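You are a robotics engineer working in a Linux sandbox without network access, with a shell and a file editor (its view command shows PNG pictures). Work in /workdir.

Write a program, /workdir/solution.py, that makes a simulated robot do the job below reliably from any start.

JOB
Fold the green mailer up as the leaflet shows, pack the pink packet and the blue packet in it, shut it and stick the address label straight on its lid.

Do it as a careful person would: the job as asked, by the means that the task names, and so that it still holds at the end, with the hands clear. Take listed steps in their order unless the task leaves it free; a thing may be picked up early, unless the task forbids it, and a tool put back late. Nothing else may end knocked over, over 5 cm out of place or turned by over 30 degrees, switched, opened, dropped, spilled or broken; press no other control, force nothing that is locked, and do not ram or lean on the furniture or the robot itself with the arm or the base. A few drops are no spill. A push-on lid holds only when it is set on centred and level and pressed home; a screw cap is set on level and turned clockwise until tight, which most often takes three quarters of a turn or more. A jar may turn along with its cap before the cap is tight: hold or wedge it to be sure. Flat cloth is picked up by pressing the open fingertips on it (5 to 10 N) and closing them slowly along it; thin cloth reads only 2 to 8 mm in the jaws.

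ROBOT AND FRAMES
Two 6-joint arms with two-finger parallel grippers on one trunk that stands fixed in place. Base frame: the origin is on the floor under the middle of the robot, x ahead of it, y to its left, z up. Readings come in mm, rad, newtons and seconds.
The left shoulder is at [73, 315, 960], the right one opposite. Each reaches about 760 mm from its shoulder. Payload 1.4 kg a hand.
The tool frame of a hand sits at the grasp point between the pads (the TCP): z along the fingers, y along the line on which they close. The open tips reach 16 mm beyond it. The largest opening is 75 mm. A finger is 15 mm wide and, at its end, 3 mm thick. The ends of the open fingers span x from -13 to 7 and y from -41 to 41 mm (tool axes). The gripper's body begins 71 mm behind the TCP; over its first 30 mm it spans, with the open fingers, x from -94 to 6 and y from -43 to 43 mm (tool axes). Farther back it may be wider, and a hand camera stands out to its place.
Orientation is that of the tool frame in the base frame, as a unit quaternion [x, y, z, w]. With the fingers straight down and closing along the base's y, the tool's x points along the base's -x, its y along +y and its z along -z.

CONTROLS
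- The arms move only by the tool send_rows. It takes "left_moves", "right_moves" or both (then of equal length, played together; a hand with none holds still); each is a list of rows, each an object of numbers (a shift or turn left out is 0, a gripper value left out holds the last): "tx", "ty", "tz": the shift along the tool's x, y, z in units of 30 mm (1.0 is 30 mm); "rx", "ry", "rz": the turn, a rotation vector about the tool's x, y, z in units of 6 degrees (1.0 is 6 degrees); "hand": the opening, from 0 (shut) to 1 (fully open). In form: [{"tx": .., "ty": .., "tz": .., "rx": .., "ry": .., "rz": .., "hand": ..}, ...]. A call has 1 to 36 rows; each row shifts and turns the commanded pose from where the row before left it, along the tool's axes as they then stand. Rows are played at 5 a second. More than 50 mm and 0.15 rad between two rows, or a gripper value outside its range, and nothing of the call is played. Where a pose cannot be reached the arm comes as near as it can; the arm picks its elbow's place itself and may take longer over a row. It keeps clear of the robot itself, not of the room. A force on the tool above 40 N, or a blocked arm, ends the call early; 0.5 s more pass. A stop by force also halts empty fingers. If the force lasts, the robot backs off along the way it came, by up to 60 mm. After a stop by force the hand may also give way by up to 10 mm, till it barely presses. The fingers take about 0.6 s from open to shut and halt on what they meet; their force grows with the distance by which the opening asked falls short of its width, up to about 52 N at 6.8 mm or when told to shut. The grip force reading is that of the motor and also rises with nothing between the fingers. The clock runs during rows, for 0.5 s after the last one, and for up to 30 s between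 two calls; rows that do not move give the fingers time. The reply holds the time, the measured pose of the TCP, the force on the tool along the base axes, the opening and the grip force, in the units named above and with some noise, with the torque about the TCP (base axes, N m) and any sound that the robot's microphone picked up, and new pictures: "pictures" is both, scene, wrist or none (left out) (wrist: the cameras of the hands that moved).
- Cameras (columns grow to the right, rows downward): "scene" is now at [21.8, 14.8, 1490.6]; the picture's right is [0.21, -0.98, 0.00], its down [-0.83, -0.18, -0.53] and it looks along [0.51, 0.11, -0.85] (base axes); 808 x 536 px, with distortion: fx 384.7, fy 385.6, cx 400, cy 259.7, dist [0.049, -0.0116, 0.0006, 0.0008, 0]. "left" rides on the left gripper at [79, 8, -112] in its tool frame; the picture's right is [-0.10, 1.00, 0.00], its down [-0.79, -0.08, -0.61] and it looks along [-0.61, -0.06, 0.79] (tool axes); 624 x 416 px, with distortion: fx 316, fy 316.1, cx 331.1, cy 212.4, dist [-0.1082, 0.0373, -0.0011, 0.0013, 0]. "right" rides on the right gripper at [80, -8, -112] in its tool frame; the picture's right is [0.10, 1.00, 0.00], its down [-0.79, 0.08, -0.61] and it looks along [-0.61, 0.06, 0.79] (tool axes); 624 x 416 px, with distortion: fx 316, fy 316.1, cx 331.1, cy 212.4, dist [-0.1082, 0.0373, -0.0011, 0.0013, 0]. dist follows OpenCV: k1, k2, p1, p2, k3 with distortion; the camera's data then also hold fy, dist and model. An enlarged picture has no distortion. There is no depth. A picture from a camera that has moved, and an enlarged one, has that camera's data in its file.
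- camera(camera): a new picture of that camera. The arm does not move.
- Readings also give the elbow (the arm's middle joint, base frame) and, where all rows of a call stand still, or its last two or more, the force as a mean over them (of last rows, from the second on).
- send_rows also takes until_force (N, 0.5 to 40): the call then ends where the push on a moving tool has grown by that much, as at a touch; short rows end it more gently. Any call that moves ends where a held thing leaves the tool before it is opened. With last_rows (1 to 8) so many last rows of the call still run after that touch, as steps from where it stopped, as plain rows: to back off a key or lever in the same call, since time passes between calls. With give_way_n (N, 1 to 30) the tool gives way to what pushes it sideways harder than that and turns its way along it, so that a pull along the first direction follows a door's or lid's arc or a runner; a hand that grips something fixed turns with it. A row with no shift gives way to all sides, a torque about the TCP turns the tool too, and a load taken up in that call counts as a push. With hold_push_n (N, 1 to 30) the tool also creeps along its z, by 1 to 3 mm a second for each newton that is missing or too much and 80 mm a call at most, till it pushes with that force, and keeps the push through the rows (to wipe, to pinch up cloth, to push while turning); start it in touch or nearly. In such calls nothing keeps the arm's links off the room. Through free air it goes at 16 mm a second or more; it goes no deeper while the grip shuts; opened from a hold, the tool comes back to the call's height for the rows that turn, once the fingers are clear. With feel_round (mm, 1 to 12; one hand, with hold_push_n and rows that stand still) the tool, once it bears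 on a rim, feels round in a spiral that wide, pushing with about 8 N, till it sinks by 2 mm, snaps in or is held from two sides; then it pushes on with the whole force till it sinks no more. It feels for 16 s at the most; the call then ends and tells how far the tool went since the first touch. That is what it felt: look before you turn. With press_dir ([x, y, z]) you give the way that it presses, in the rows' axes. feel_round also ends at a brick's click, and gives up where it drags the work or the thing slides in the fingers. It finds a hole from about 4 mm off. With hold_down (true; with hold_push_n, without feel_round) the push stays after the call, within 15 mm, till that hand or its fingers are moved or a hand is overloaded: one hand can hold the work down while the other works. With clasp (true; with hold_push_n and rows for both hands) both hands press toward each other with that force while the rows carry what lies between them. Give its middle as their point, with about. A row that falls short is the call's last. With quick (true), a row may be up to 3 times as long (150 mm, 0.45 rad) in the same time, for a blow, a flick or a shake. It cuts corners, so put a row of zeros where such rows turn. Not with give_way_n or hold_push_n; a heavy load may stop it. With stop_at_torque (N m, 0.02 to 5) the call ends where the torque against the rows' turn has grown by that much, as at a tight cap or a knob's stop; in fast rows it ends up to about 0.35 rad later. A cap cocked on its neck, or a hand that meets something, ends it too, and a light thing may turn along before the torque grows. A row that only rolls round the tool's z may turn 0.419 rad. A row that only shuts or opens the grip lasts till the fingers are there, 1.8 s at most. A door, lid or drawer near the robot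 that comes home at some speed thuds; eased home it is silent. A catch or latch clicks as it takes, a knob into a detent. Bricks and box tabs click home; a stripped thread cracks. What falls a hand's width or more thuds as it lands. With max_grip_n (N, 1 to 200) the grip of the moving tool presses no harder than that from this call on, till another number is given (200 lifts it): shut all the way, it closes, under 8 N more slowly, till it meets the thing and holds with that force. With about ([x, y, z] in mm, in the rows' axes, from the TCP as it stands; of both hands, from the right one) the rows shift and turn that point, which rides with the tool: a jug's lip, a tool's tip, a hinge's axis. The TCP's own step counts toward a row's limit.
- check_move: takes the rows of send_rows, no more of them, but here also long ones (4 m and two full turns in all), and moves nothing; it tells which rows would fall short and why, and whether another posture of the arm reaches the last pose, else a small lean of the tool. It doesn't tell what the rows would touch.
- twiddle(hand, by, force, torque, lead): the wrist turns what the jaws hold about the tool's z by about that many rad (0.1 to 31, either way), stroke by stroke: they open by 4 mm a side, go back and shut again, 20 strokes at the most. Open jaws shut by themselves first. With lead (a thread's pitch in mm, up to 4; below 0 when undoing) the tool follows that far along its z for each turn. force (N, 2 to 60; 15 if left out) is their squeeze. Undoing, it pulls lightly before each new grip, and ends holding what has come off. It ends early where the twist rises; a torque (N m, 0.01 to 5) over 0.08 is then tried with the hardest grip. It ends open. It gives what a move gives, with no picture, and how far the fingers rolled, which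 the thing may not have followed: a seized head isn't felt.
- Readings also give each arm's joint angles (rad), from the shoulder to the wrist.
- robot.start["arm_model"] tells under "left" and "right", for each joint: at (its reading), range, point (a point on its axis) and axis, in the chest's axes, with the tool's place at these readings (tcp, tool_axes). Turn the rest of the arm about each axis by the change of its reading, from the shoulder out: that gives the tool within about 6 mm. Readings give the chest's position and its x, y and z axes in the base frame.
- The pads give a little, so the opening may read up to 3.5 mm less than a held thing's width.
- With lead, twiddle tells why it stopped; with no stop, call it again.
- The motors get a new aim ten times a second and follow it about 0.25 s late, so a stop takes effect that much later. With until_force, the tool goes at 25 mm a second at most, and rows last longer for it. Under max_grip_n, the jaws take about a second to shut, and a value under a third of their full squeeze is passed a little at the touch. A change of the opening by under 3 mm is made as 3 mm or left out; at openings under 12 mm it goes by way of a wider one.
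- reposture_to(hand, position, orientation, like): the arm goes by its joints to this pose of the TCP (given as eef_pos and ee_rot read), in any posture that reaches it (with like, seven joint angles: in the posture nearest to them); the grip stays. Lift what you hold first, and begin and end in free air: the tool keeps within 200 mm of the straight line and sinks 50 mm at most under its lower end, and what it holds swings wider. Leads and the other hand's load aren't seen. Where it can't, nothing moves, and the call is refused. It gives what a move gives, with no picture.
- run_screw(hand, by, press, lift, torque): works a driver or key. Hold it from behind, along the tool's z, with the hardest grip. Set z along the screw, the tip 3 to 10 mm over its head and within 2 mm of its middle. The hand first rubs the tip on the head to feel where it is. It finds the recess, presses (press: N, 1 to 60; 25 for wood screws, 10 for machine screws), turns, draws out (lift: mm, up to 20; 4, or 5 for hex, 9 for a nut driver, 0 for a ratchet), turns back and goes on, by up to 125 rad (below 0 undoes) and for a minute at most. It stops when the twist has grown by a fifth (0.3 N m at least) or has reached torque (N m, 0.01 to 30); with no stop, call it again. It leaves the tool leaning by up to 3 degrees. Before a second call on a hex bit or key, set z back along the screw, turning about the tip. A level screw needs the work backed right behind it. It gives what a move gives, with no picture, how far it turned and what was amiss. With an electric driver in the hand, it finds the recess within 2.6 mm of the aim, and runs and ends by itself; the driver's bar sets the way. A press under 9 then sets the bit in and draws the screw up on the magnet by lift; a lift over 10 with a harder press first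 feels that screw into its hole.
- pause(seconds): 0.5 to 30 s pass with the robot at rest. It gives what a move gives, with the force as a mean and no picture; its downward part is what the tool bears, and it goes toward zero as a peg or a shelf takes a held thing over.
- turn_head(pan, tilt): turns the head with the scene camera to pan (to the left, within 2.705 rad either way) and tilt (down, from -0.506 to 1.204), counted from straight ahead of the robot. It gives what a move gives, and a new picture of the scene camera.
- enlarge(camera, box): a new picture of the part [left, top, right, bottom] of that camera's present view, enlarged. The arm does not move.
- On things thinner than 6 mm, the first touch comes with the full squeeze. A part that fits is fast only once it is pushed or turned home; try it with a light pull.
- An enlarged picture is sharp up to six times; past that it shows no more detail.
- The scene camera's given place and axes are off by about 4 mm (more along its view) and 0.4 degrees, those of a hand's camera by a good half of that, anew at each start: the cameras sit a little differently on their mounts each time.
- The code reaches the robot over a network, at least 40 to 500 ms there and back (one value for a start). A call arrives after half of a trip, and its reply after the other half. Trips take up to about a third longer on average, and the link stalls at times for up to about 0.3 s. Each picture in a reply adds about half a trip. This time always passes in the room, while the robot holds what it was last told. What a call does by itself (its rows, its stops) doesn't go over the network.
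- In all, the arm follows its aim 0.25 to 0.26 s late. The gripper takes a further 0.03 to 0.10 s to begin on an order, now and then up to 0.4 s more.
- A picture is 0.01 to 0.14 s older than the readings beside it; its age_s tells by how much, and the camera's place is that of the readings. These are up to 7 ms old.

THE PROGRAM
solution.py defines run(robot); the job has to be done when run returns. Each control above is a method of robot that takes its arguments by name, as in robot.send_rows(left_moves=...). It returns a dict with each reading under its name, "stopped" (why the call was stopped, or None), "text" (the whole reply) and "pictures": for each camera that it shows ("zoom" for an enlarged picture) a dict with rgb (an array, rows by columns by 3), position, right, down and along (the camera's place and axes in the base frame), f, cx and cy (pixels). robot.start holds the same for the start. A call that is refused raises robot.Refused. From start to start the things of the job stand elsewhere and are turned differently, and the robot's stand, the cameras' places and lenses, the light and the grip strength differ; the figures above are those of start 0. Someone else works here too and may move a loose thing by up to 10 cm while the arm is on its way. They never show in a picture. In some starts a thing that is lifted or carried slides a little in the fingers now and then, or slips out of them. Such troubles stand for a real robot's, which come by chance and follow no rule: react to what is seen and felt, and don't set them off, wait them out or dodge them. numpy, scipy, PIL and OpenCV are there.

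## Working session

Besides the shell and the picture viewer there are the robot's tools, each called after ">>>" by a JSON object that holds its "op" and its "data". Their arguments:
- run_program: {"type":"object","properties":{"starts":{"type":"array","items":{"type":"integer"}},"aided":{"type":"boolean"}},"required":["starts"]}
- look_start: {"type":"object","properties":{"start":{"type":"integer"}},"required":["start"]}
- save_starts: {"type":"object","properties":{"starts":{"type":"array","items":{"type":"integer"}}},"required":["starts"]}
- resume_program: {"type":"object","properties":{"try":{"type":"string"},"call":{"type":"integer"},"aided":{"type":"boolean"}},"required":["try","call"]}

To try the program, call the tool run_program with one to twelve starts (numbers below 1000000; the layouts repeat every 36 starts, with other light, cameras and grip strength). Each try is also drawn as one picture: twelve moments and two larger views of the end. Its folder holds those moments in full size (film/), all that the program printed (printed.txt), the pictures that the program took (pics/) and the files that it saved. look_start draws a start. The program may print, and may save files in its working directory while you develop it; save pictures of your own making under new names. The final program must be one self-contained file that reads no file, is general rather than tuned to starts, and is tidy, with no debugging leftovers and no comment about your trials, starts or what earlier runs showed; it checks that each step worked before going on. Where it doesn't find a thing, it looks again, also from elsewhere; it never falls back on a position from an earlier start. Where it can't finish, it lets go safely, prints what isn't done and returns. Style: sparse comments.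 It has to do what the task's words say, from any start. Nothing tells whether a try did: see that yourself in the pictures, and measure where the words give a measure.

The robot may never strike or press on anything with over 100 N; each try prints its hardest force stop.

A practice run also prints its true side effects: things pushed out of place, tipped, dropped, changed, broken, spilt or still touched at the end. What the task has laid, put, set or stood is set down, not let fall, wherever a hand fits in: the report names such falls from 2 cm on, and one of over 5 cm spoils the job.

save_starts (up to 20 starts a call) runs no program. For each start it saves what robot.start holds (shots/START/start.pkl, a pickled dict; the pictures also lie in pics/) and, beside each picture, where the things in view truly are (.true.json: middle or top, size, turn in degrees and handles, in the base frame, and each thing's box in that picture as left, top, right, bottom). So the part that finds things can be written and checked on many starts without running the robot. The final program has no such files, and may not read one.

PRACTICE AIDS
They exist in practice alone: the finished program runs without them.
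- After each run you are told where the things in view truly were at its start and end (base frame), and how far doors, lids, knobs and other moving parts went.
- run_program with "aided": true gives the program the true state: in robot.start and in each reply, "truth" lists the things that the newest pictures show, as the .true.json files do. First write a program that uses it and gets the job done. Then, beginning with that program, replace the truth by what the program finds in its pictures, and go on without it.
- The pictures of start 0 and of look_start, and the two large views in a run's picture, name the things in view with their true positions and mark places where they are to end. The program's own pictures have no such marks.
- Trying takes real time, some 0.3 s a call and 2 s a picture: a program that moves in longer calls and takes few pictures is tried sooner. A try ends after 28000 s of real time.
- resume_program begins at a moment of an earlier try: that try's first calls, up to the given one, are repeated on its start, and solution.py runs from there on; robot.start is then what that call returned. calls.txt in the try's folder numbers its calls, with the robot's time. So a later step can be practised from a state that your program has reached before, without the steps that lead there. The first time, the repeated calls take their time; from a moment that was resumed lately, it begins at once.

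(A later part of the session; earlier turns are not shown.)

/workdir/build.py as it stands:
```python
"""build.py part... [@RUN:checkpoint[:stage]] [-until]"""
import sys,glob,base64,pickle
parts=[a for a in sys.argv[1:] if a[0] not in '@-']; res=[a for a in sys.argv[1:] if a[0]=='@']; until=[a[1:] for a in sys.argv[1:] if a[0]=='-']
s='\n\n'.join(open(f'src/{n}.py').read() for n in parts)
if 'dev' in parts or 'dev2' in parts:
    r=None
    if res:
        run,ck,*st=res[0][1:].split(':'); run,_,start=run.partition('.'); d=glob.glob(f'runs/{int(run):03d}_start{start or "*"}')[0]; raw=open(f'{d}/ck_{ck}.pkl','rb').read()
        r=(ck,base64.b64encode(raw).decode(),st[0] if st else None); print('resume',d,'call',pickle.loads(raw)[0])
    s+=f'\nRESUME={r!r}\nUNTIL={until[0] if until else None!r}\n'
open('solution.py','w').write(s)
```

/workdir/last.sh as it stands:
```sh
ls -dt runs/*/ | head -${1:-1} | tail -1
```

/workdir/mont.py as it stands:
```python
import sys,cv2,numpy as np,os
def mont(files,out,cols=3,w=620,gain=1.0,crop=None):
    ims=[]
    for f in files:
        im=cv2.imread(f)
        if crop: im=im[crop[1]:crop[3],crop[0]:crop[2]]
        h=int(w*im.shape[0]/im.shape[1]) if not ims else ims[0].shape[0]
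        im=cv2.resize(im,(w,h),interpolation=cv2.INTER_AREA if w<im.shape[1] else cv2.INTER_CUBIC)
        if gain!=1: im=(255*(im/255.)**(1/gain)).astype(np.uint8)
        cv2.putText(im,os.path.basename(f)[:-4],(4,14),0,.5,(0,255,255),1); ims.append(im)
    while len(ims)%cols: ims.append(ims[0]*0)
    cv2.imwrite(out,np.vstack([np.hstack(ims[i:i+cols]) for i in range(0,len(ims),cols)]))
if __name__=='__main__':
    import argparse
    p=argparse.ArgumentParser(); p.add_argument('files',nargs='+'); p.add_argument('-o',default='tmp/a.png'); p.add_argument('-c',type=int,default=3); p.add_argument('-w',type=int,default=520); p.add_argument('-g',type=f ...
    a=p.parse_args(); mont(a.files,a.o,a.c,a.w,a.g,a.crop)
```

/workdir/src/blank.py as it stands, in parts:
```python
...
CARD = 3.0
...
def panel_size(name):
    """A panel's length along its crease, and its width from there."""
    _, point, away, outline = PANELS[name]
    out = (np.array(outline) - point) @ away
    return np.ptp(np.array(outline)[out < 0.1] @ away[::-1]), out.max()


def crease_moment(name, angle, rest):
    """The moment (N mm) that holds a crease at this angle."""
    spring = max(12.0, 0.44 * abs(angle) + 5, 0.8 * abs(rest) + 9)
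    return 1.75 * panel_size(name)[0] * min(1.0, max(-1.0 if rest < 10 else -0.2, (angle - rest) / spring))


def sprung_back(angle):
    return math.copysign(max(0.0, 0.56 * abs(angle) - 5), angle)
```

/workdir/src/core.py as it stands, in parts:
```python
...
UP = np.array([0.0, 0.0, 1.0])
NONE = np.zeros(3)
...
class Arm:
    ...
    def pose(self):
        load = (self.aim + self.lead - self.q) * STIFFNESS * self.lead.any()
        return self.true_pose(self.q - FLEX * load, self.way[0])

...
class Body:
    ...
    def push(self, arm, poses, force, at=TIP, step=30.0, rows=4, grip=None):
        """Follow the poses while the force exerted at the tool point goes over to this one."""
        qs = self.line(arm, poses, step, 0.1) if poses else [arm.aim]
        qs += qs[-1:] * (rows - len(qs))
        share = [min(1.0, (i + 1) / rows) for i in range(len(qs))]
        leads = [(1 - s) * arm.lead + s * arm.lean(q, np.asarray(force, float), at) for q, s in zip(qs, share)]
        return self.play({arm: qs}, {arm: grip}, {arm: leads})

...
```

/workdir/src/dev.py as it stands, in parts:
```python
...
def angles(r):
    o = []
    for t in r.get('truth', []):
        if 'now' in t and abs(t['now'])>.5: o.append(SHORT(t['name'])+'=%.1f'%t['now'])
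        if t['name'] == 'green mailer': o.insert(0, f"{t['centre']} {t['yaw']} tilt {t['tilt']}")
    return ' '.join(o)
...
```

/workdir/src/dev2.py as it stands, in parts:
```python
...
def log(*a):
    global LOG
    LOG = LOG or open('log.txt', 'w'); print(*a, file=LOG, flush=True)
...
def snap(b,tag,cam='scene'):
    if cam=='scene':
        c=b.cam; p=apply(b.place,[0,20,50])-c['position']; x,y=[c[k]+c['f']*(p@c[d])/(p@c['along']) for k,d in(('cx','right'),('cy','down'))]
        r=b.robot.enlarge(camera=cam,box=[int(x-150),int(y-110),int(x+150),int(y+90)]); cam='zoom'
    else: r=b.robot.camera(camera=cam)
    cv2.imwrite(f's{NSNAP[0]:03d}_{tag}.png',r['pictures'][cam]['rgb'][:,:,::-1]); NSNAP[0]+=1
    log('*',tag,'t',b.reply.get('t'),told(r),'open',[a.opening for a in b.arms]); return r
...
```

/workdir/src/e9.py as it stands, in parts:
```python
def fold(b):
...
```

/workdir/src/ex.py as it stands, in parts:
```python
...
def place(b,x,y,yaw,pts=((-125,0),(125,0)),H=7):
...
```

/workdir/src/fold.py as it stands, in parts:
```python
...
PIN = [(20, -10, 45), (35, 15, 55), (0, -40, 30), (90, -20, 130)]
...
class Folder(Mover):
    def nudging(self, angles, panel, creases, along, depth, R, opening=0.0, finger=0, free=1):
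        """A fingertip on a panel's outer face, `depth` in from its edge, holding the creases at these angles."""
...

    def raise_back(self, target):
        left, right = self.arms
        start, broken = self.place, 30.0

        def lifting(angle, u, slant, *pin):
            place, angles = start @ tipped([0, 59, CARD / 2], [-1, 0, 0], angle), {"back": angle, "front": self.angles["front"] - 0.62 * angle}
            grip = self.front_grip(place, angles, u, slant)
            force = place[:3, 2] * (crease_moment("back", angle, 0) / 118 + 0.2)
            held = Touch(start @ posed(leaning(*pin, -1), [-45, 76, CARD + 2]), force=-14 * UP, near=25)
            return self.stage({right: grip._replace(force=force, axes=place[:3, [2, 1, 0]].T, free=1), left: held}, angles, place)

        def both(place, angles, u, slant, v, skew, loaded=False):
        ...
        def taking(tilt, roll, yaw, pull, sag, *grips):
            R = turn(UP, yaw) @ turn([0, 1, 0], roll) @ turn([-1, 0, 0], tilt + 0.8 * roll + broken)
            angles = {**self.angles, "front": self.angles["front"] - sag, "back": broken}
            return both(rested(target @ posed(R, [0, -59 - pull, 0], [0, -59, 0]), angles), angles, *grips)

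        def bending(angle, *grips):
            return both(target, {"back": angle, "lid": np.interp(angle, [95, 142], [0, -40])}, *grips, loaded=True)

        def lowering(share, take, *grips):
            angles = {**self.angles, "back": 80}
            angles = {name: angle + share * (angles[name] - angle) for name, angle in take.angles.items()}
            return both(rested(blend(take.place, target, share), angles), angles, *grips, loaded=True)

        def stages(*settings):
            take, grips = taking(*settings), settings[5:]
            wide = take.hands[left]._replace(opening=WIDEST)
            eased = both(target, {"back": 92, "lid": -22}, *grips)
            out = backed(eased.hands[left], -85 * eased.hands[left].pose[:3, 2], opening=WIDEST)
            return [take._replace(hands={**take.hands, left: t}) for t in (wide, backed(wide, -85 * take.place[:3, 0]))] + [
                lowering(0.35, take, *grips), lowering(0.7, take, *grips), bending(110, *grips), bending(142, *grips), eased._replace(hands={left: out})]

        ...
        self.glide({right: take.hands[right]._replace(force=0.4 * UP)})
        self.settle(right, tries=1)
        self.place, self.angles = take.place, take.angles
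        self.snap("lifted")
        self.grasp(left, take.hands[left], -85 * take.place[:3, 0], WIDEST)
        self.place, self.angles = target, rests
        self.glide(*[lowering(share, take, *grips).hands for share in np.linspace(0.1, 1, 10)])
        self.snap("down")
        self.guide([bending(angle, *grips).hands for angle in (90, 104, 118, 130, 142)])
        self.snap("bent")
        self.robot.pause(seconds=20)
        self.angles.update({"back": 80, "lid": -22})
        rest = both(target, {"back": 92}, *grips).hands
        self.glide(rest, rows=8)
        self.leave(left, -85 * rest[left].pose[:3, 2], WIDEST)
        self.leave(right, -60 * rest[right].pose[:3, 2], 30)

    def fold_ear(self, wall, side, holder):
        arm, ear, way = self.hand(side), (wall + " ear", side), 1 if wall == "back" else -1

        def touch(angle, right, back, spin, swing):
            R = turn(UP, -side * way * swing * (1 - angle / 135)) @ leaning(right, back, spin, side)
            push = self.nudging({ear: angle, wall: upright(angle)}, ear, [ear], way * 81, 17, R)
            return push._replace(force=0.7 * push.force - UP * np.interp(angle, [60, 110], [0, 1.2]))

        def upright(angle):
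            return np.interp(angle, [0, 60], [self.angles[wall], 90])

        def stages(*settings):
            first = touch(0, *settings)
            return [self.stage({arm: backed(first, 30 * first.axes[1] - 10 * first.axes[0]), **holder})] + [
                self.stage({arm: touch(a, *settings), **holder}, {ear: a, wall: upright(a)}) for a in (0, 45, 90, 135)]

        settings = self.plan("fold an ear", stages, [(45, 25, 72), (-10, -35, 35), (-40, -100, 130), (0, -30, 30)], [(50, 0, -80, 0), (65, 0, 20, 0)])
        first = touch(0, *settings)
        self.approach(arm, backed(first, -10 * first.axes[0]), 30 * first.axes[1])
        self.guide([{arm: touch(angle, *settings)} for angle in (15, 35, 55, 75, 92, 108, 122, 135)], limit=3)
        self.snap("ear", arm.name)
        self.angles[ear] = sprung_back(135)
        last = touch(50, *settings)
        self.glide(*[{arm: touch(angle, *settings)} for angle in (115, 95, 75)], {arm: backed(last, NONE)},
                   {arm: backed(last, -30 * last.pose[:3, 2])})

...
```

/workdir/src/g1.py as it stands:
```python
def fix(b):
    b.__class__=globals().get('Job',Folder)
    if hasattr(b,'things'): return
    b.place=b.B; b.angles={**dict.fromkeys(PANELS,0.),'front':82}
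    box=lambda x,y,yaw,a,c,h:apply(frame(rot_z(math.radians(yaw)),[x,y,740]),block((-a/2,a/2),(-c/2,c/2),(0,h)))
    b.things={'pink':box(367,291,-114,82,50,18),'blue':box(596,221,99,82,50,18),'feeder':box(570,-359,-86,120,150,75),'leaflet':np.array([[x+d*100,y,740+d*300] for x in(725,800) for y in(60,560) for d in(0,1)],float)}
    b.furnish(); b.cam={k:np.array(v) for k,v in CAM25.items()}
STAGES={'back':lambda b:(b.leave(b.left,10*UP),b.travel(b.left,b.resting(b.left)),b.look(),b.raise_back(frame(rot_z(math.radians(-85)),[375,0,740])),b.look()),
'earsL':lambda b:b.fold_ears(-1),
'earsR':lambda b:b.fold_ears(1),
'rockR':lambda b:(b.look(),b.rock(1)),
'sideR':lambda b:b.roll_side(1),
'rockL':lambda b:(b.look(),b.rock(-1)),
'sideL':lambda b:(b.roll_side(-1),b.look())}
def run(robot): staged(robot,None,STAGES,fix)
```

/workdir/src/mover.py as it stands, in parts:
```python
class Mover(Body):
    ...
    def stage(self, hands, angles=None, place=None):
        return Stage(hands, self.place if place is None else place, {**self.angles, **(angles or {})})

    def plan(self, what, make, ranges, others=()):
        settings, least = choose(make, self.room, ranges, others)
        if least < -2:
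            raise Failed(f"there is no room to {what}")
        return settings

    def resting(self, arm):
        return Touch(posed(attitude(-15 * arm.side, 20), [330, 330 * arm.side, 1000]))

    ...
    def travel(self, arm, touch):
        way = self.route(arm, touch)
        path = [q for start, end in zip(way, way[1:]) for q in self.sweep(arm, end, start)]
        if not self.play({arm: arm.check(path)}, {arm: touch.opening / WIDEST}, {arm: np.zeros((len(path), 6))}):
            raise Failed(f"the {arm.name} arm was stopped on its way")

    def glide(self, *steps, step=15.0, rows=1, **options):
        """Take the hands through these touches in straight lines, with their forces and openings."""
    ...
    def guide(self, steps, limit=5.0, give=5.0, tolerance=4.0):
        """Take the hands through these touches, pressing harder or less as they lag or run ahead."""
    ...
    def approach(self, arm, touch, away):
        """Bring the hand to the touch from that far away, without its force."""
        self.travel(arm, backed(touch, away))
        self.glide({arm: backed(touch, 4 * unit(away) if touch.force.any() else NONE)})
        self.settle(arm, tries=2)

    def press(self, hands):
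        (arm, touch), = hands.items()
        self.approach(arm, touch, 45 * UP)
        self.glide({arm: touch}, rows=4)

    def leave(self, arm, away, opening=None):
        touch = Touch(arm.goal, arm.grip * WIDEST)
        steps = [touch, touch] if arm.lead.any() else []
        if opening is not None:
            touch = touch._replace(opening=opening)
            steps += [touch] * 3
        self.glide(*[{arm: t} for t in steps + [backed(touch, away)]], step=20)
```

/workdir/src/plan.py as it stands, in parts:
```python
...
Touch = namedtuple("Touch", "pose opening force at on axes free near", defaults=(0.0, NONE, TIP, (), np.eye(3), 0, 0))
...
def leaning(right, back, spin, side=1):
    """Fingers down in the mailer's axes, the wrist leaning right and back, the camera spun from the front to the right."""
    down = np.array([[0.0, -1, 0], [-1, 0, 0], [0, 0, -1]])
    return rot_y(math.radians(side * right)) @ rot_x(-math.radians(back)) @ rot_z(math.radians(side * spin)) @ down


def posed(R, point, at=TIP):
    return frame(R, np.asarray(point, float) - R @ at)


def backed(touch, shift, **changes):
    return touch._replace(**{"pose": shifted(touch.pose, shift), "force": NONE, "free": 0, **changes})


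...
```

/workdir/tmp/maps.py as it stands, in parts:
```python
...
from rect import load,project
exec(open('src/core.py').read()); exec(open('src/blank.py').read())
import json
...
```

```bash
cd /workdir && python3 - <<'E'
s=open('src/fold.py').read()
s=s.replace('''    def raise_back(self, target):''','''    def let_set(self, seconds):
        """Keep a fold pressed, so that it springs back less."""
        for _ in range(round(seconds / 30)):
            self.robot.pause(seconds=30)

    def raise_front(self):
        left, right = self.arms

        def pushed(angle, u, lean, back, *pin):
            touch = self.nudging({"front": angle}, "front", ["front"], u, np.interp(angle, [35, 60], [8, 15]), leaning(lean, back, 90), 28, 1)
            held = Touch(self.place @ posed(leaning(*pin, -1), [-18, 27, CARD + 2]), force=-20 * UP, near=25)
            return self.stage({right: touch._replace(force=0.8 * touch.force), left: held}, {"front": angle})

        rest = self.angles["front"]
        settings = self.plan("raise the front wall", lambda *s: [pushed(a, *s) for a in (rest, 90, 142)], [(35, 10, 55), (25, 0, 45), (-30, -45, -25)] + PIN[1:])
        first = pushed(rest, *settings).hands
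        self.travel(right, self.resting(right))
        self.press({left: first[left]})
        self.approach(right, backed(first[right], -10 * self.place[:3, 1]), 45 * UP)
        self.glide({right: first[right]}, step=4)
        self.guide([{right: pushed(a, *settings).hands[right]} for a in range(22, 143, 12) if a > rest], limit=3)
        self.snap("front", "right")
        self.let_set(120)
        self.angles["front"] = 100
        free = backed(pushed(85, *settings).hands[right], NONE)
        self.glide({right: pushed(125, *settings).hands[right]}, {right: free}, {right: backed(free, -45 * free.pose[:3, 2])}, rows=3)
        self.leave(left, 80 * UP)

    def raise_back(self, target):''')
s=s.replace("self.robot.pause(seconds=20)","self.let_set(120)")
s=s.replace('''self.angles.update({"back": 80, "lid": -22})
        rest = both(target, {"back": 92}, *grips).hands''','''self.angles.update({"back": 100, "lid": -28})
        rest = both(target, {}, *grips).hands''').replace('{"back": 92, "lid": -22}','{"back": 100, "lid": -28}')
s=s.replace('''"front": self.angles["front"] - 0.62 * angle}''','''"front": min(self.angles["front"], 104 - angle)}''')
s=s.replace('''"front": self.angles["front"] - sag,''','''"front": 85 - sag,''')
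s=s.replace('''            return both(target, {"back": angle, "lid"''','''            return both(target, {"front": 82, "back": angle, "lid"''')
s=s.replace('''angles = {**self.angles, "back": 80}''','''angles = {**self.angles, "front": 82, "back": 80}''')
open('src/fold.py','w').write(s)
s=open('src/g1.py').read()
s=s.replace("STAGES={'back':lambda b:(b.leave(b.left,10*UP),","STAGES={'front':lambda b:(b.leave(b.left,10*UP),b.look(),b.raise_front()),\n'back':lambda b:(")
open('src/g1.py','w').write(s)
E
python3 build.py core blank shape plan mover fold dev2 cal25 g1 @40:raise_base:front && python3 dry.py front break
```

```text
resume runs/040_start25 call 77
plan raise the front wall [ 39.4  25.1 -30.6  36.5   4.8  60.5] {'card room': (11, 0)} 0.2s
== back 28 s
plan raise the back wall [ -5.   27.3  11.2  64.3  19.2   1.3  32.8 183.7  14.1] {'left card': (10, 0), 'left joints': (6, 6)} 4.4s
plan break the back crease [38.2  9.5 62.5] {'card room': (11, 0), 'left card': (10, 1)} 0.1s
== earsL 85 s
plan hold the base [ 8.9 22.7 -3.8 83. ] {} 0.1s
plan fold an ear [ 48.2 -19.2 -36.4 -24.5] {'left fingers': (10, 1), 'hands': (12, 4)} 0.3s
plan fold an ear [ 38.6   4.4 -82.6  -2.5] {'left fingers': (7, 2), 'left joints': (11, 4), 'hands': (9, 4)} 2.1s
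== earsR 130 s
plan hold the base [ 6.7 27.5 -1.8 87.2] {'left card': (11, 0)} 0.1s
plan fold an ear [ 43.4 -16.3 -46.8 -25.9] {'left card': (11, 0)} 0.3s
plan fold an ear [ 39.1   4.  -82.9  17.5] {'left card': (10, 2), 'right table': (12, 2), 'right fingers': (9, 2)} 0.7s
== rockR 179 s
plan tip the box [ 3.4 -7.4] {'card table': (8, 1)} 0.0s
== sideR 202 s
plan roll a side wall [-13.6 -16.4  39.3  22.3  -5.2  89.6] {'hands': (5, 4), 'right fingers': (2, 4)} 1.7s
== rockL 241 s
plan tip the box [ 8.2 -4.1] {'card table': (8, 1)} 0.0s
== sideL 258 s
plan roll a side wall [-14.7 -15.   34.7  19.7  -3.5  92.9] {'left fingers': (3, 4), 'right fingers': (10, 0), 'hands': (0, 4), 'left card': (11, 4)} 1.7s
== end 296 s
```

>>> {"op": "resume_program", "data": {"try": "runs/040_start25", "call": 77, "aided": true}}

```text
start 25: the program ran to its end; ended at 647 s after 200 calls; force stops 0; side effects: order box right side is still touched; order box right inner is still touched; picture: runs/050_start25/film.png
truly, at the start (base frame, mm): green mailer middle [390.0, -9.0, 742.0], turned -90.0 degrees; pink packet middle [367.0, 291.0, 749.0], turned -114.0 degrees; green mailer inside top [394.0, -9.0, 743.0], turned -90.0 degrees; blue packet middle [596.0, 221.0, 749.0], turned 99.0 degrees; address label middle [543.0, -362.0, 815.0], turned -86.0 degrees; green mailer right front ear middle [301.0, -120.0, 742.0], turned to -0.0 degrees (shut 90.0, open 0.0); green mailer right outer wall middle [390.0, -129.0, 742.0], turned to 0.0 degrees (shut 90.0, open 0.0); green mailer right wall top middle [390.0, -163.0, 742.0], turned to -0.0 degrees (shut 90.0, open 0.0); green mailer right inner wall middle [390.0, -198.0, 742.0], turned to -0.0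 degrees (shut 90.0, open 0.0); green mailer front wall middle [300.0, -9.0, 742.0], turned to -0.0 degrees (shut 90.0, open 0.0); green mailer left front ear middle [301.0, 102.0, 742.0], turned to 0.0 degrees (shut 90.0, open 0.0); green mailer right back ear middle [479.0, -120.0, 742.0], turned to -0.0 degrees (shut 90.0, open 0.0); green mailer left wall top middle [390.0, 146.0, 742.0], turned to -0.0 degrees (shut 90.0, open 0.0); green mailer left outer wall middle [390.0, 111.0, 742.0], turned to 0.0 degrees (shut 90.0, open 0.0); green mailer left inner wall middle [390.0, 181.0, 742.0], turned to -0.0 degrees (shut 90.0, open 0.0); green mailer back wall middle [481.0, -8.0, 742.0], turned to -0.1 degrees (shut 90.0, open 0.0)
truly, at the end (base frame, mm): green mailer middle [373.0, 5.0, 741.0], turned -85.0 degrees; pink packet middle [367.0, 291.0, 749.0], turned -114.0 degrees; green mailer inside top [377.0, 6.0, 743.0], turned -85.0 degrees; blue packet middle [595.0, 225.0, 749.0], turned 96.0 degrees; green mailer right wall top middle [381.0, -79.0, 808.0], turned to 24.7 degrees (shut 90.0, open 0.0); green mailer right inner wall middle [378.0, -52.0, 794.0], turned to 95.8 degrees (shut 90.0, open 0.0); green mailer right outer wall middle [381.0, -82.0, 773.0], turned to 91.7 degrees (shut 90.0, open 0.0); green mailer right front ear middle [338.0, -81.0, 778.0], turned to 95.3 degrees (shut 90.0, open 0.0); green mailer left front ear middle [320.0, 96.0, 778.0], turned to 67.9 degrees (shut 90.0, open 0.0); green mailer front wall middle [305.0, -1.0, 771.0], turned to 72.6 degrees (shut 90.0, open 0.0); green mailer left back ear middle [412.0, 104.0, 779.0], turned to 68.2 degrees (shut 90.0, open 0.0); green mailer left outer wall middle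 [362.0, 125.0, 742.0], turned to 0.0 degrees (shut 90.0, open 0.0); green mailer back wall middle [444.0, 12.0, 771.0], turned to 68.1 degrees (shut 90.0, open 0.0); green mailer left wall top middle [359.0, 159.0, 742.0], turned to 0.1 degrees (shut 90.0, open 0.0); green mailer right lid wing middle [503.0, -84.0, 843.0], turned to 0.6 degrees (shut 90.0, open 0.0); green mailer lid middle [494.0, 16.0, 843.0], turned to -20.2 degrees (shut 90.0, open 0.0)
truly, parts that move: green mailer right front ear turns from 90 (shut) to 0 (open) degrees: -0 at the start, -9.2 to 132.6 on the way, 95.3 at the end; green mailer right outer wall turns from 90 (shut) to 0 (open) degrees: 0 at the start, 0 to 96 on the way, 91.7 at the end; green mailer right wall top turns from 90 (shut) to 0 (open) degrees: -0 at the start, -0 to 54 on the way, 24.7 at the end; green mailer right inner wall turns from 90 (shut) to 0 (open) degrees: -0 at the start, -0 to 97.1 on the way, 95.8 at the end; green mailer front wall turns from 90 (shut) to 0 (open) degrees: -0 at the start, -0 to 139.2 on the way, 72.6 at the end; green mailer left front ear turns from 90 (shut) to 0 (open) degrees: 0 at the start, -9.2 to 133.1 on the way, 67.9 at the end; green mailer right back ear turns from 90 (shut) to 0 (open) degrees: -0 at the start, -1.1 to 132.7 on the way, 95.5 at the end; green mailer left wall top turns from 90 (shut) to 0 (open) degrees: -0 at the start, -0 to 0.2 on the way, 0.1 at the end
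```

```bash
cd /workdir && cat > rep.sh <<'E'
# rep.sh [regex from which traces are shown] [first pic] [n pics]: log of the last run + montage
d=$(sh last.sh); awk "/${1:-NEVER}/{f=1} f||!/^    /" $d/log.txt | cut -c1-170; python3 mont.py $(ls $d/s0*.png | tail -n +$((${2:-0}+1)) | head -${3:-12}) -c 4 -w 440
E
sh rep.sh "ck sideR" 0 24
```

```text
* look t 131.2 green [416, -2, 741] -77 tilt 0 front=82 open [0.0, 26.3]
plan raise the front wall [ 39.4  25.1 -30.6  36.5   4.8  60.5] {'card room': (11, 0)} 0.2s
* front t 155.7 green [416, -2, 741] -77 tilt 0 Lfe=-9 Rfe=-9 front=139 open [0.0, 28.0]
== ck back call 103 t 283.4 real 245
* look t 286.8 green [417, -2, 742] -77 tilt 0 front=83 open [0.0, 28.0]
plan raise the back wall [ -5.   30.3  11.1  62.   23.2   4.4  31.3 183.9  14. ] {'left card': (10, 0), 'left joints': (6, 6)} 3.9s
plan break the back crease [38.1  9.5 62.6] {'card room': (12, 1), 'left card': (10, 1)} 0.1s
* broken t 309.1 green [445, 4, 792] -76 tilt 57 Lo=2 back=57 front=46 open [0.0, 2.2]
* lifted t 319.8 green [287, 22, 890] -73 tilt 53 back=25 front=65 open [0.0, 2.2]
* down t 332.5 green [376, 2, 741] -84 tilt 0 back=85 front=82 lid=-6 open [2.2, 2.2]
* bent t 346.4 green [374, 1, 742] -84 tilt 0 Lbe=-8 back=140 front=82 lid=-38 tuck=-5 open [2.2, 2.2]
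* look t 476.3 green [372, 2, 741] -85 tilt 0 back=78 front=83 lid=-20 open [74.8, 30.2]
== ck earsL call 155 t 476.3 real 745
plan hold the base [20. 35.  0. 90.] {} 0.0s
* look t 486.7 green [372, 2, 741] -85 tilt 0 back=78 front=83 lid=-20 open [0.0, 0.0]
plan fold an ear [ 42.4 -18.5 -45.3 -22.8] {'left table': (12, 0), 'left fingers': (9, 2), 'left card': (11, 4)} 0.3s
* ear t 506.4 green [372, 2, 741] -85 tilt 0 Lbe=134 back=74 front=83 open [0.0, 0.0]
plan fold an ear [ 37.4   2.3 -61.1  -1.1] {'left table': (10, 0), 'left room': (11, 0), 'left fingers': (9, 2)} 0.5s
* ear t 523.9 green [372, 2, 741] -85 tilt 0 Lbe=68 Lfe=133 back=74 front=79 open [0.0, 0.0]
== ck earsR call 197 t 528.6 real 831
plan hold the base [20. 35.  0. 90.] {} 0.0s
* look t 542.8 green [372, 2, 741] -85 tilt 0 Lbe=68 Lfe=68 back=74 front=78 lid=-20 open [0.0, 0.0]
plan fold an ear [ 35.9 -21.2 -47.1 -26.3] {'right fingers': (10, 1), 'right card': (11, 4)} 0.3s
* ear t 558.8 green [372, 2, 741] -85 tilt 0 Lbe=68 Lfe=68 Rbe=133 back=75 front=78 open [0.0, 0.0]
plan fold an ear [ 38.4  -3.3 -51.5 -27.5] {'right table': (11, 0), 'right fingers': (7, 4)} 1.4s
* ear t 576.1 green [372, 2, 741] -85 tilt 0 Lbe=68 Lfe=68 Rbe=68 Rfe=133 back=75 front=78 open [0.0, 0.0]
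== ck rockR call 234 t 580.9 real 908
* look t 580.9 green [372, 1, 741] -85 tilt 0 Lbe=68 Lfe=68 Rbe=68 Rfe=68 back=75 front=78 lid=-20 open [0.0, 0.0]
plan tip the box [ 24.7 -14.8] {'right room': (10, 0)} 0.0s
* rocked t 601.1 green [371, -38, 814] -84 tilt 55 Lbe=68 Lfe=68 Rbe=74 Rfe=79 Ro=55 back=70 front=78 open [0.0, 2.2]
== ck sideR call 245 t 607.1 real 945
plan roll a side wall [  1.1 -17.6  36.2  24.2 -11.2  35.4] {'right fingers': (-2, 4)} 1.7s
* look t 619.7 green [373, 3, 741] -85 tilt 0 Lbe=68 Lfe=68 Rbe=67 Rfe=66 back=71 front=83 lid=-20 open [0.0, 0.0]
    r miss [-1.  -0.   1.8] F [ 0.8  0.  -0. ] extra [-0.2] read [ 2.7  1.8 -1.4]
    r miss [ 0.7 -1.3  1.6] F [ 1.3 -0.   0. ] extra [-0.] read [ 2.5 -0.4 -2. ]
    r miss [-1.3 -1.1  1.8] F [ 1.5 -0.   0. ] extra [-0.4] read [ 2.3  0.3 -1.7]
    r miss [-0.7 -0.4  2.6] F [ 2.2  0.  -0. ] extra [-0.6] read [ 1.1  0.2 -1.8]
    r miss [-3.  -0.4  4.4] F [ 2.3  0.  -0. ] extra [-1.] read [ 0.5 -0.3 -1. ]
    r miss [-1.7  0.7  4.6] F [ 2.3  0.  -0. ] extra [-1.] read [ 1.4 -0.5 -0.6]
* up t 633.0 green [373, 3, 741] -85 tilt 0 Lbe=68 Lfe=68 Rbe=93 Rfe=93 Ri=9 Ro=91 Rt=10 back=68 front=72 open [0.0, 69.7]
    r miss [-1.3  4.   3.5] F [3.2 0.  0. ] extra [-0.5] read [ 2.9  1.4 -0. ]
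    r miss [2.  1.2 3.2] F [ 3.1 -0.4  0. ] extra [-0.1 -0.4] read [ 2.5 -0.5  1.2]
    r miss [2.7 2.6 2.8] F [ 3.5 -0.3 -0. ] extra [ 0.5 -0.5] read [ 3.5 -0.7  0.8]
    r miss [4.8 3.3 2.7] F [3.8 0.  0. ] extra [ 1.5 -0.2] read [6.6 1.1 2.7]
    r miss [1.8 2.8 3.3] F [3.8 0.  0. ] extra [ 1.8 -0.4] read [6.  0.7 0.2]
    r miss [1.2 5.  1.9] F [3.8 0.  0. ] extra [2.1 0.1] read [ 5.8 -0.2 -1.3]
* over t 639.1 green [373, 3, 741] -85 tilt 0 Lbe=68 Lfe=68 Rbe=100 Rfe=99 Ri=38 Ro=91 Rt=51 back=68 front=72 open [0.0, 67.2]
    r miss [4.7 0.6 2.6] F [ 3.6  0.9 -0. ] extra [0.8 0.5] read [4.7 3.6 1.6]
    r miss [4.9 0.6 1.7] F [ 3.6  0.9 -0. ] extra [1.7 1.1] read [ 4.5  2.8 -2.9]
    r miss [3.8 0.4 2.3] F [ 3.6  0.9 -0. ] extra [2.4 1.5] read [7.1 3.2 0.6]
    r miss [12.7  2.   1.4] F [ 2.4  1.9 -0. ] extra [3.  2.5] read [6.8 7.2 2.4]
    r miss [12.5  0.9  1.2] F [ 2.4  1.9 -0. ] extra [3. 3.] read [8.3 7.  1. ]
    r miss [11.7 -1.5  1.3] F [ 2.4  1.9 -0. ] extra [3.  2.9] read [8.  6.7 1.8]
    r miss [18.4  5.3  1.1] F [1.2 2.1 0. ] extra [3. 3.] read [ 7.3 13.2  3. ]
!! 647.0 stopped in row 1 (right hand): the held thing left the tool; the commanded pose is now the measured one
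FAILED a hand was stopped
* failed t 647.0 green [373, 5, 741] -85 tilt 0 Lbe=68 Lfe=68 Rbe=96 Rfe=95 Ri=96 Ro=92 Rt=25 back=68 front=73 open [0.0, 38.1]
== ck end call 277 t 647.0 real 1010
```

View /workdir/tmp/a.png

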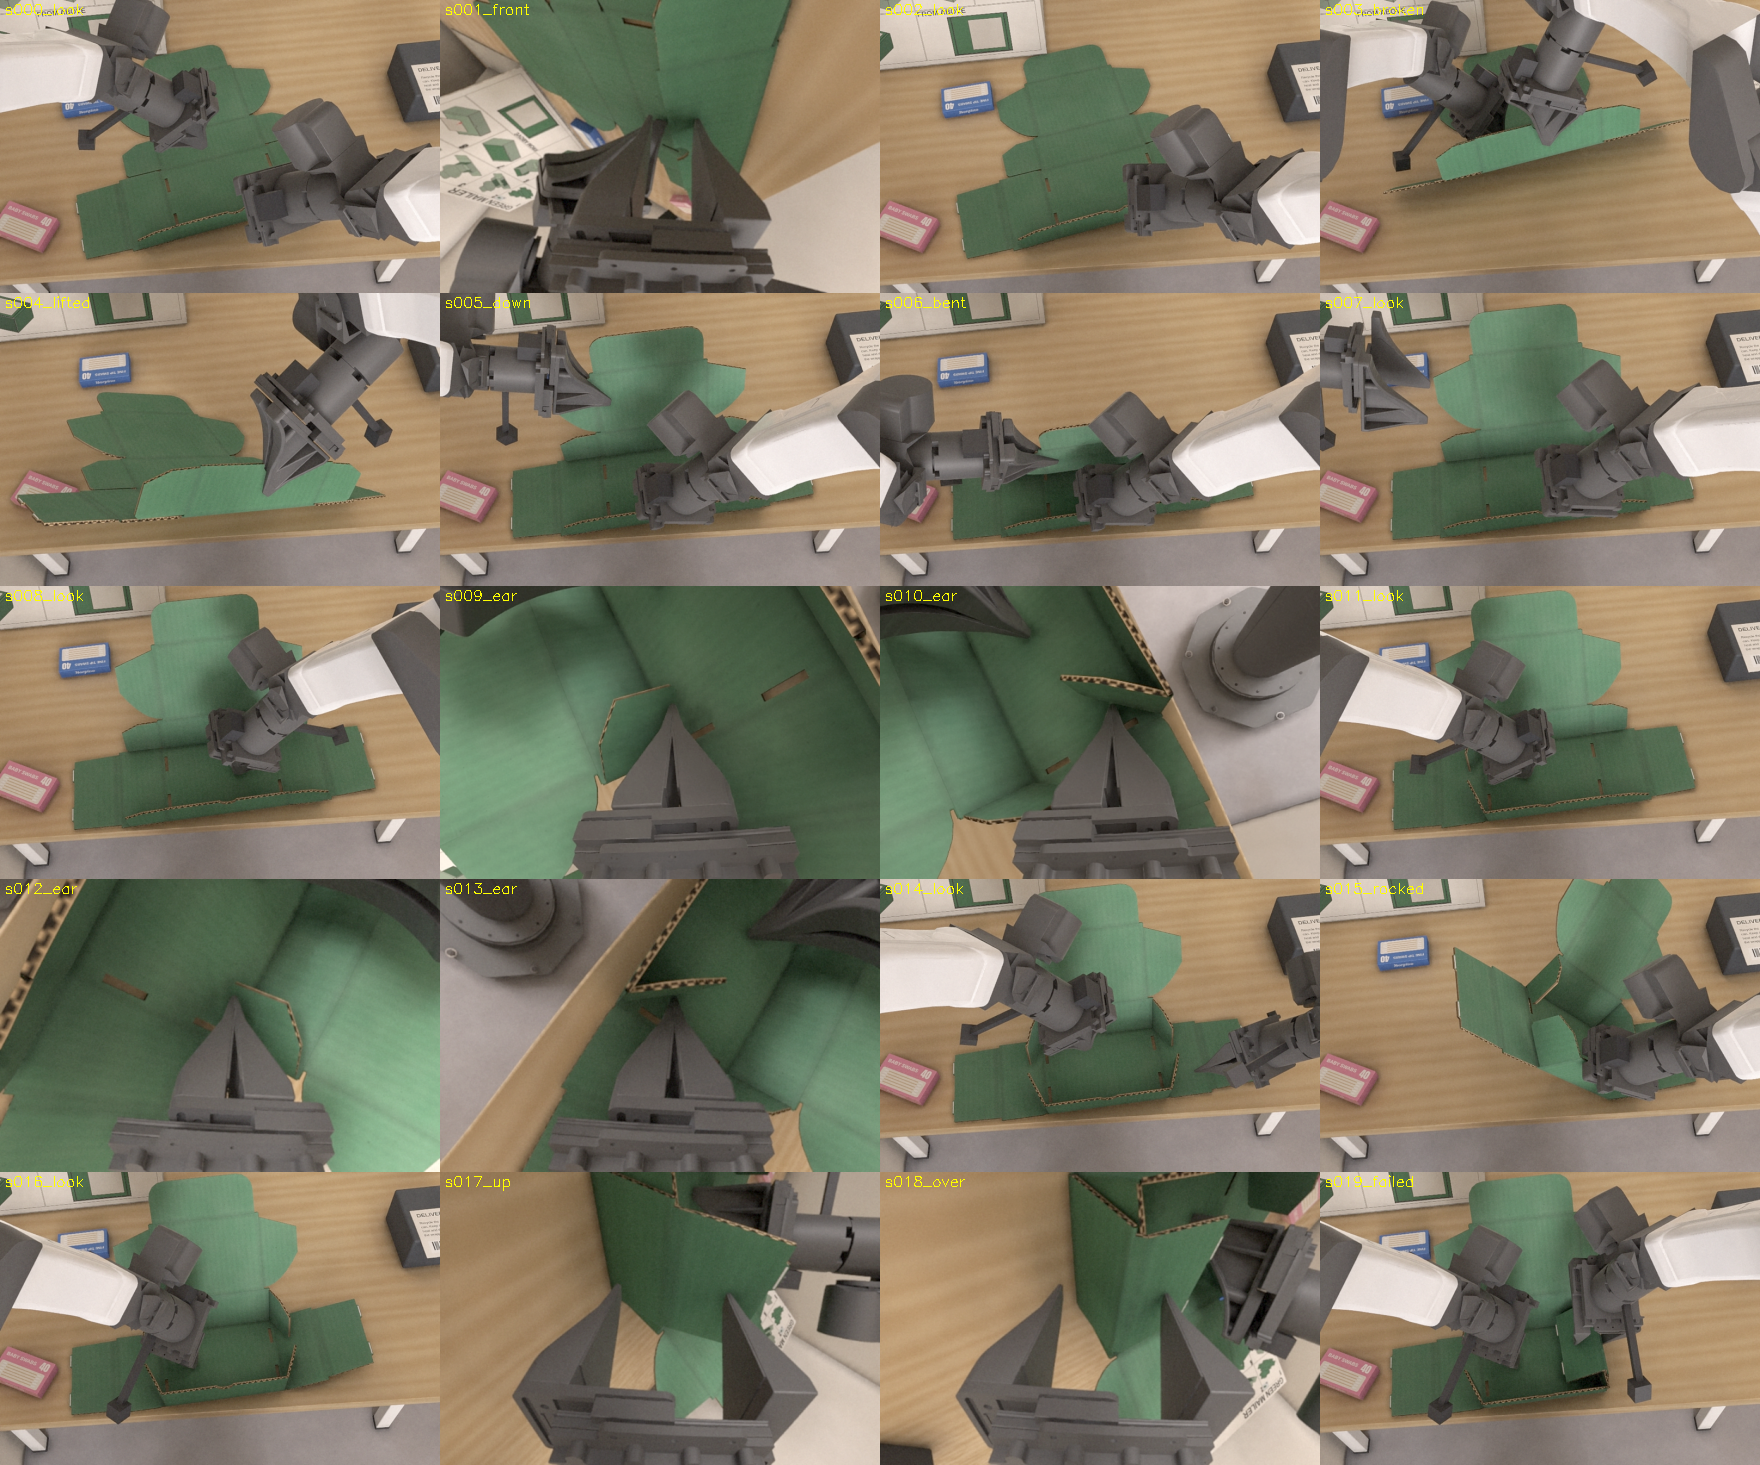

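```bash
cd /workdir
python3 - <<'E'
s=open('src/fold.py').read()
i=s.index('    def let_set'); j=s.index('    def raise_front'); s=s[:i]+s[j:]
s=s.replace("self.let_set(120)","self.robot.pause(seconds=18)")
s=s.replace("for a in (rest, 90, 142)]","for a in (rest, 90, 158)]").replace("range(22, 143, 12) if a > rest], limit=3)","(*range(22, 143, 12), 150, 158) if a > rest])")
s=s.replace('''self.angles["front"] = 100''','''self.angles.update({"front": 93, ("front ear", 1): -22, ("front ear", -1): -22})''')
s=s.replace('''self.glide({right: pushed(125, *settings).hands[right]}, {right: free}''','''self.glide({right: pushed(128, *settings).hands[right]}, {right: free}''')
s=s.replace("[-18, 27, CARD + 2]","[-18, 32, CARD + 2]")
s=s.replace('''{"front": 82, "back": angle, "lid": np.interp(angle, [95, 142], [0, -40])}''','''{"front": np.interp(angle, [95, 157], [82, 66]), "back": angle, "lid": np.interp(angle, [95, 157], [0, -50])}''')
s=s.replace("bending(142, *grips)","bending(157, *grips)").replace("for angle in (90, 104, 118, 130, 142)])","for angle in (90, 104, 118, 130, 140, 149, 157)])")
s=s.replace('''self.angles.update({"back": 100, "lid": -28})''','''self.angles.update({"back": 92, "lid": -22, ("back ear", 1): -22, ("back ear", -1): -22})''').replace('{"back": 100, "lid": -28}','{"back": 92, "lid": -22}')
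s=s.replace("(1 - angle / 135)","(1 - angle / 145)").replace("for a in (0, 45, 90, 135)]","for a in (start, 40, 90, 145)]").replace("first = touch(0, *settings)","first = touch(start, *settings)")
s=s.replace('''1 if wall == "back" else -1
''','''1 if wall == "back" else -1
        start = self.angles[ear]
''')
s=s.replace("for angle in (15, 35, 55, 75, 92, 108, 122, 135)], limit=3)","for angle in (-5, 15, 35, 55, 75, 95, 113, 130, 145)], limit=3)\n        self.robot.pause(seconds=6)")
s=s.replace("sprung_back(135)","82").replace("for angle in (115, 95, 75)]","for angle in (125, 105, 85)]").replace("last = touch(50,","last = touch(62,")
open('src/fold.py','w').write(s)
s=open('src/blank.py').read()
s=s.replace('''    return 1.75 * panel_size(name)[0] * min(1.0, max(-1.0 if rest < 10 else -0.2, (angle - rest) / spring))''','''    ears = np.interp(angle, [135, 143], [0, 250]) if name in ("front", "back") else 0
    return ears + 1.35 * panel_size(name)[0] * min(1.0, max(-1.0 if rest < 10 else -0.2, (angle - rest) / spring))''')
open('src/blank.py','w').write(s)
s=open('src/fold.py').read()
s=s.replace("touch._replace(force=0.8 * touch.force)","touch").replace("0.7 * push.force","0.85 * push.force")
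open('src/fold.py','w').write(s)
E
python3 build.py core blank shape plan mover fold dev2 cal25 g1 @40:raise_base:front -earsL && python3 dry.py front break
```

```text
resume runs/040_start25 call 77
plan raise the front wall [ 31.3  22.4 -31.9  35.4  13.9  68.3] {'card room': (11, 0)} 0.4s
== back 30 s
plan raise the back wall [ -1.8  31.3   9.7  73.4  26.6   4.1  29.8 185.9  13.9] {'left card': (11, 5), 'left fingers': (11, 2), 'left joints': (6, 6), 'left table': (9, 5)} 3.9s
plan break the back crease [39.2 12.3 60. ] {'card room': (11, 0), 'left card': (12, 1)} 0.1s
== earsL 89 s
```

>>> {"op": "resume_program", "data": {"try": "runs/040_start25", "call": 77, "aided": true}}

```text
start 25: the program ran to its end; ended at 276 s after 77 calls; force stops 0; side effects: none; picture: runs/051_start25/film.png
truly, at the start (base frame, mm): green mailer middle [390.0, -9.0, 742.0], turned -90.0 degrees; pink packet middle [367.0, 291.0, 749.0], turned -114.0 degrees; green mailer inside top [394.0, -9.0, 743.0], turned -90.0 degrees; blue packet middle [596.0, 221.0, 749.0], turned 99.0 degrees; address label middle [543.0, -362.0, 815.0], turned -86.0 degrees; green mailer right front ear middle [301.0, -120.0, 742.0], turned to -0.0 degrees (shut 90.0, open 0.0); green mailer right outer wall middle [390.0, -129.0, 742.0], turned to 0.0 degrees (shut 90.0, open 0.0); green mailer right wall top middle [390.0, -163.0, 742.0], turned to -0.0 degrees (shut 90.0, open 0.0); green mailer right inner wall middle [390.0, -198.0, 742.0], turned to -0.0 degrees (shut 90.0, open 0.0); green mailer front wall middle [300.0, -9.0, 742.0], turned to -0.0 degrees (shut 90.0, open 0.0); green mailer left front ear middle [301.0, 102.0, 742.0], turned to 0.0 degrees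 (shut 90.0, open 0.0); green mailer right back ear middle [479.0, -120.0, 742.0], turned to -0.0 degrees (shut 90.0, open 0.0); green mailer left wall top middle [390.0, 146.0, 742.0], turned to -0.0 degrees (shut 90.0, open 0.0); green mailer left outer wall middle [390.0, 111.0, 742.0], turned to 0.0 degrees (shut 90.0, open 0.0); green mailer left inner wall middle [390.0, 181.0, 742.0], turned to -0.0 degrees (shut 90.0, open 0.0); green mailer back wall middle [481.0, -8.0, 742.0], turned to -0.1 degrees (shut 90.0, open 0.0)
truly, at the end (base frame, mm): green mailer middle [376.0, 0.0, 741.0], turned -84.0 degrees; pink packet middle [367.0, 291.0, 749.0], turned -114.0 degrees; green mailer inside top [380.0, 0.0, 743.0], turned -84.0 degrees; blue packet middle [595.0, 222.0, 749.0], turned 98.0 degrees; address label middle [543.0, -362.0, 815.0], turned -86.0 degrees; green mailer left lid wing middle [449.0, 108.0, 856.0], turned to -0.7 degrees (shut 90.0, open 0.0); green mailer front wall middle [319.0, -6.0, 773.0], turned to 93.1 degrees (shut 90.0, open 0.0); green mailer right front ear middle [314.0, -113.0, 772.0], turned to -35.7 degrees (shut 90.0, open 0.0); green mailer left back ear middle [441.0, 111.0, 772.0], turned to -42.4 degrees (shut 90.0, open 0.0); green mailer right outer wall middle [387.0, -120.0, 742.0], turned to 0.2 degrees (shut 90.0, open 0.0); green mailer back wall middle [433.0, 6.0, 773.0], turned to 91.8 degrees (shut 90.0, open 0.0); green mailer lid middle [458.0, 8.0, 856.0], turned to -28.5 degrees (shut 90.0, open 0.0); green mailer right lid wing middle [468.0, -92.0, 857.0], turned to 1.4 degrees (shut 90.0, open 0.0); green mailer right wall top middle [391.0, -154.0, 742.0], turned to 0.9 degrees (shut 90.0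, open 0.0); green mailer right back ear middle [461.0, -96.0, 772.0], turned to -42.5 degrees (shut 90.0, open 0.0); green mailer left front ear middle [292.0, 97.0, 773.0], turned to -39.1 degrees (shut 90.0, open 0.0)
truly, parts that move: green mailer right front ear turns from 90 (shut) to 0 (open) degrees: -0 at the start, -69.1 to -0 on the way, -35.7 at the end; green mailer right outer wall turns from 90 (shut) to 0 (open) degrees: 0 at the start, -1 to 0.7 on the way, 0.2 at the end; green mailer right wall top turns from 90 (shut) to 0 (open) degrees: -0 at the start, -0 to 1.2 on the way, 0.9 at the end; green mailer right inner wall turns from 90 (shut) to 0 (open) degrees: -0 at the start, -0 to -0 on the way, -0 at the end; green mailer front wall turns from 90 (shut) to 0 (open) degrees: -0 at the start, -0 to 158.2 on the way, 93.1 at the end; green mailer left front ear turns from 90 (shut) to 0 (open) degrees: 0 at the start, -69.1 to 0 on the way, -39.1 at the end; green mailer right back ear turns from 90 (shut) to 0 (open) degrees: -0 at the start, -42.5 to -0 on the way, -42.5 at the end; green mailer left wall top turns from 90 (shut) to 0 (open) degrees: -0 at the start, -0 to 0.2 on the way, 0.1 at the end
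```

```bash
cd /workdir && sh rep.sh "plan" 0 24 | awk '!/^    r/||NR<25'
```

```text
* look t 131.2 green [416, -2, 741] -77 tilt 0 front=82 open [0.0, 26.3]
plan raise the front wall [ 25.4  22.3 -33.6  37.1  16.3  72.4] {'card room': (11, 0)} 0.5s
    r miss [1.2 0.9 0.6] F [ 0.7  0.  -0. ] extra [0.2] read [ 0.9 -0.9  0.2]
    r miss [1.3 1.9 0.1] F [ 1.5  0.1 -0. ] extra [0.5] read [ 3.4 -0.1 -0.3]
    r miss [-0.6  2.6 -0.4] F [ 2.2  0.1 -0. ] extra [0.3] read [ 3.   0.7 -1. ]
    r miss [-1.1  2.8  0.1] F [ 3.   0.2 -0. ] extra [-0.1] read [ 4.3  1.  -0.6]
    r miss [1.5 3.3 0.2] F [8.1 0.6 0. ] extra [0.5] read [8.6 0.8 0.1]
    r miss [ 2.7  5.  -0.1] F [9.2 0.6 0. ] extra [1.5] read [15.5  1.7 -1.4]
    r miss [5.7 5.9 1.3] F [9.7 0.7 0. ] extra [3.2] read [17.8  2.2 -2. ]
    r miss [2.9 4.4 0.7] F [9.7 0.7 0. ] extra [4.] read [15.9  0.7 -2.2]
    r miss [-1.2  4.7  1.4] F [9.7 0.7 0. ] extra [3.7] read [10.7  0.2  1.4]
* front t 159.3 green [416, -2, 741] -77 tilt 0 Lfe=-68 Rfe=-68 front=158 open [0.0, 27.7]
== ck back call 103 t 183.1 real 69
* look t 186.3 green [416, -2, 741] -77 tilt 0 Lfe=-39 Rfe=-39 front=95 open [0.0, 28.0]
plan raise the back wall [ -5.   27.6  11.2  68.3  18.5   5.4  28.9 185.3  14.2] {'left card': (10, 0), 'left joints': (6, 6), 'left fingers': (11, 2), 'card table': (12,
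plan break the back crease [39.9 15.4 57.9] {'card room': (11, 0)} 0.1s
    r miss [ 0.   0.3 -1.5] F [ 1.5 -0.  -0. ] extra [0.] read [ 1.4  3.5 -0.2]
    r miss [ 0.5  0.2 -1.4] F [ 2.2  0.  -0. ] extra [0.1] read [ 3.2  1.7 -0.9]
    r miss [-0.5 -0.1 -1.7] F [ 2.2  0.  -0. ] extra [0.] read [ 3.8  3.9 -1.3]
    r miss [ 0.4 -0.4 -2.3] F [ 2.2  0.  -0. ] extra [0.1] read [ 5.2  3.1 -0.3]
    r miss [ 2.6 -0.2 -2.5] F [2.2 0.  0. ] extra [0.4] read [ 5.7  4.3 -2.4]
    r miss [ 0.5  0.7 -2.2] F [ 2.2 -0.   0. ] extra [0.5] read [-2.1 -0.7  0.7]
* broken t 212.0 green [443, 3, 791] -77 tilt 57 Lfe=-39 Lo=3 Rfe=-39 back=56 front=48 open [0.0, 2.2]
* lifted t 223.2 green [283, 18, 881] -73 tilt 50 Lfe=-39 Rfe=-39 back=24 front=71 open [0.0, 2.2]
* down t 234.9 green [372, 1, 742] -84 tilt 0 Lfe=-39 Rfe=-39 back=81 front=83 lid=-2 open [2.2, 2.2]
    l miss [-4.3  2.2  0.3] F [ 3.7 -2.5  0. ] extra [-0.4] read [ 5.7 -1.5 -0.5]
    l miss [-2.9  2.1  0.1] F [ 3.7 -2.5  0. ] extra [-0.7] read [ 2.8 -5.7  2.1]
    l miss [-2.9  1.2 -0.2] F [ 5.7 -1.1  0. ] extra [-1.] read [ 5.2  0.1 -0.7]
    l miss [ 1.7  1.2 -2.3] F [ 7. -0.  0.] extra [-0.8] read [ 5.9  1.1 -1.2]
    l miss [ 3.9  0.7 -2.6] F [7. 0. 0.] extra [-0.5] read [ 6.1 -2.2  2.2]
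    l miss [-2.  -0.8 -0.9] F [ 9.5  0.  -0. ] extra [-0.7] read [ 9.6 -2.1  1.5]
    l miss [ 6.  -1.5 -1.6] F [10.9 -0.  -0. ] extra [-0.] read [12.9 -5.1  0.4]
    l miss [ 4.8 -1.8 -2. ] F [10.9 -0.  -0. ] extra [0.5] read [11.8 -2.1  1.9]
    l miss [ 2.7 -2.1 -2.1] F [10.9 -0.  -0. ] extra [0.7] read [11.4 -2.2  0.8]
    l miss [ 8.5 -3.6 -4.9] F [10.9 -0.  -0. ] extra [1.7] read [14.5 -3.2  3. ]
    l miss [ 6.5 -4.3 -4.9] F [10.9 -0.  -0. ] extra [2.4] read [16.1 -2.7  2.9]
    l miss [ 6.  -3.8 -4.5] F [10.9 -0.  -0. ] extra [3.1] read [14.3 -0.8  5.1]
    l miss [ 4.1 -4.8 -4.7] F [10.9 -0.  -0. ] extra [3.5] read [15.3 -2.5  2.2]
    l miss [ 3.7 -4.5 -4.6] F [10.9 -0.  -0. ] extra [3.9] read [14.   0.7  3.4]
    l miss [ 3.  -4.4 -4.6] F [10.9 -0.  -0. ] extra [4.2] read [14.4 -1.8  2. ]
* bent t 250.1 green [373, -5, 744] -85 tilt 1 Lbe=-32 Lfe=-39 Rfe=-41 back=150 front=67 lid=-39 open [2.2, 2.2]
* look t 276.0 green [376, 0, 741] -84 tilt 0 Lbe=-42 Lfe=-39 Rbe=-42 Rfe=-36 back=92 front=93 lid=-28 open [74.8, 30.2]
== ck earsL call 154 t 276.0 real 272
```

```bash
cd /workdir && sed -i 's/for angle in (-5, 15, 35, 55, 75, 95, 113, 130, 145)\]/for angle in np.linspace(start, 145, 11)[1:]]/' src/fold.py && python3 build.py core blank shape plan mover fold dev2 cal25 g1 @51:earsL && python3 dry.py ear
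```

```text
resume runs/051_start25 call 154
plan hold the base [20.  35.   0.4 90. ] {} 0.0s
plan fold an ear [ 50.1 -31.2 -38.2 -26.8] {'left room': (7, 0), 'left fingers': (-1, 1), 'left card': (11, 3)} 2.1s
plan fold an ear [ 37.4   5.2 -64.7 -10.8] {'left room': (10, 0), 'left fingers': (2, 1)} 1.6s
== earsR 49 s
plan hold the base [20.  35.   0.4 90. ] {} 0.0s
plan fold an ear [ 37.6  -9.2 -93.1 -24.6] {'right joints': (10, 4), 'right fingers': (4, 1), 'right card': (8, 1)} 2.4s
plan fold an ear [ 40.4   7.8 -81.1 -20.1] {'right fingers': (7, 4), 'right table': (10, 2)} 1.6s
== rockR 104 s
plan tip the box [ 3.4 -7.4] {} 0.0s
== sideR 129 s
plan roll a side wall [ -7.8 -21.6  21.   36.1   1.4  89.9] {'right fingers': (7, 0), 'left card': (12, 4)} 1.8s
== rockL 169 s
plan tip the box [ 5.4 -5.6] {} 0.0s
== sideL 187 s
plan roll a side wall [-12.5 -13.6   0.3  44.1   0.3  90.3] {'left fingers': (11, 0), 'right card': (10, 4), 'hands': (10, 4)} 1.6s
== end 226 s
```

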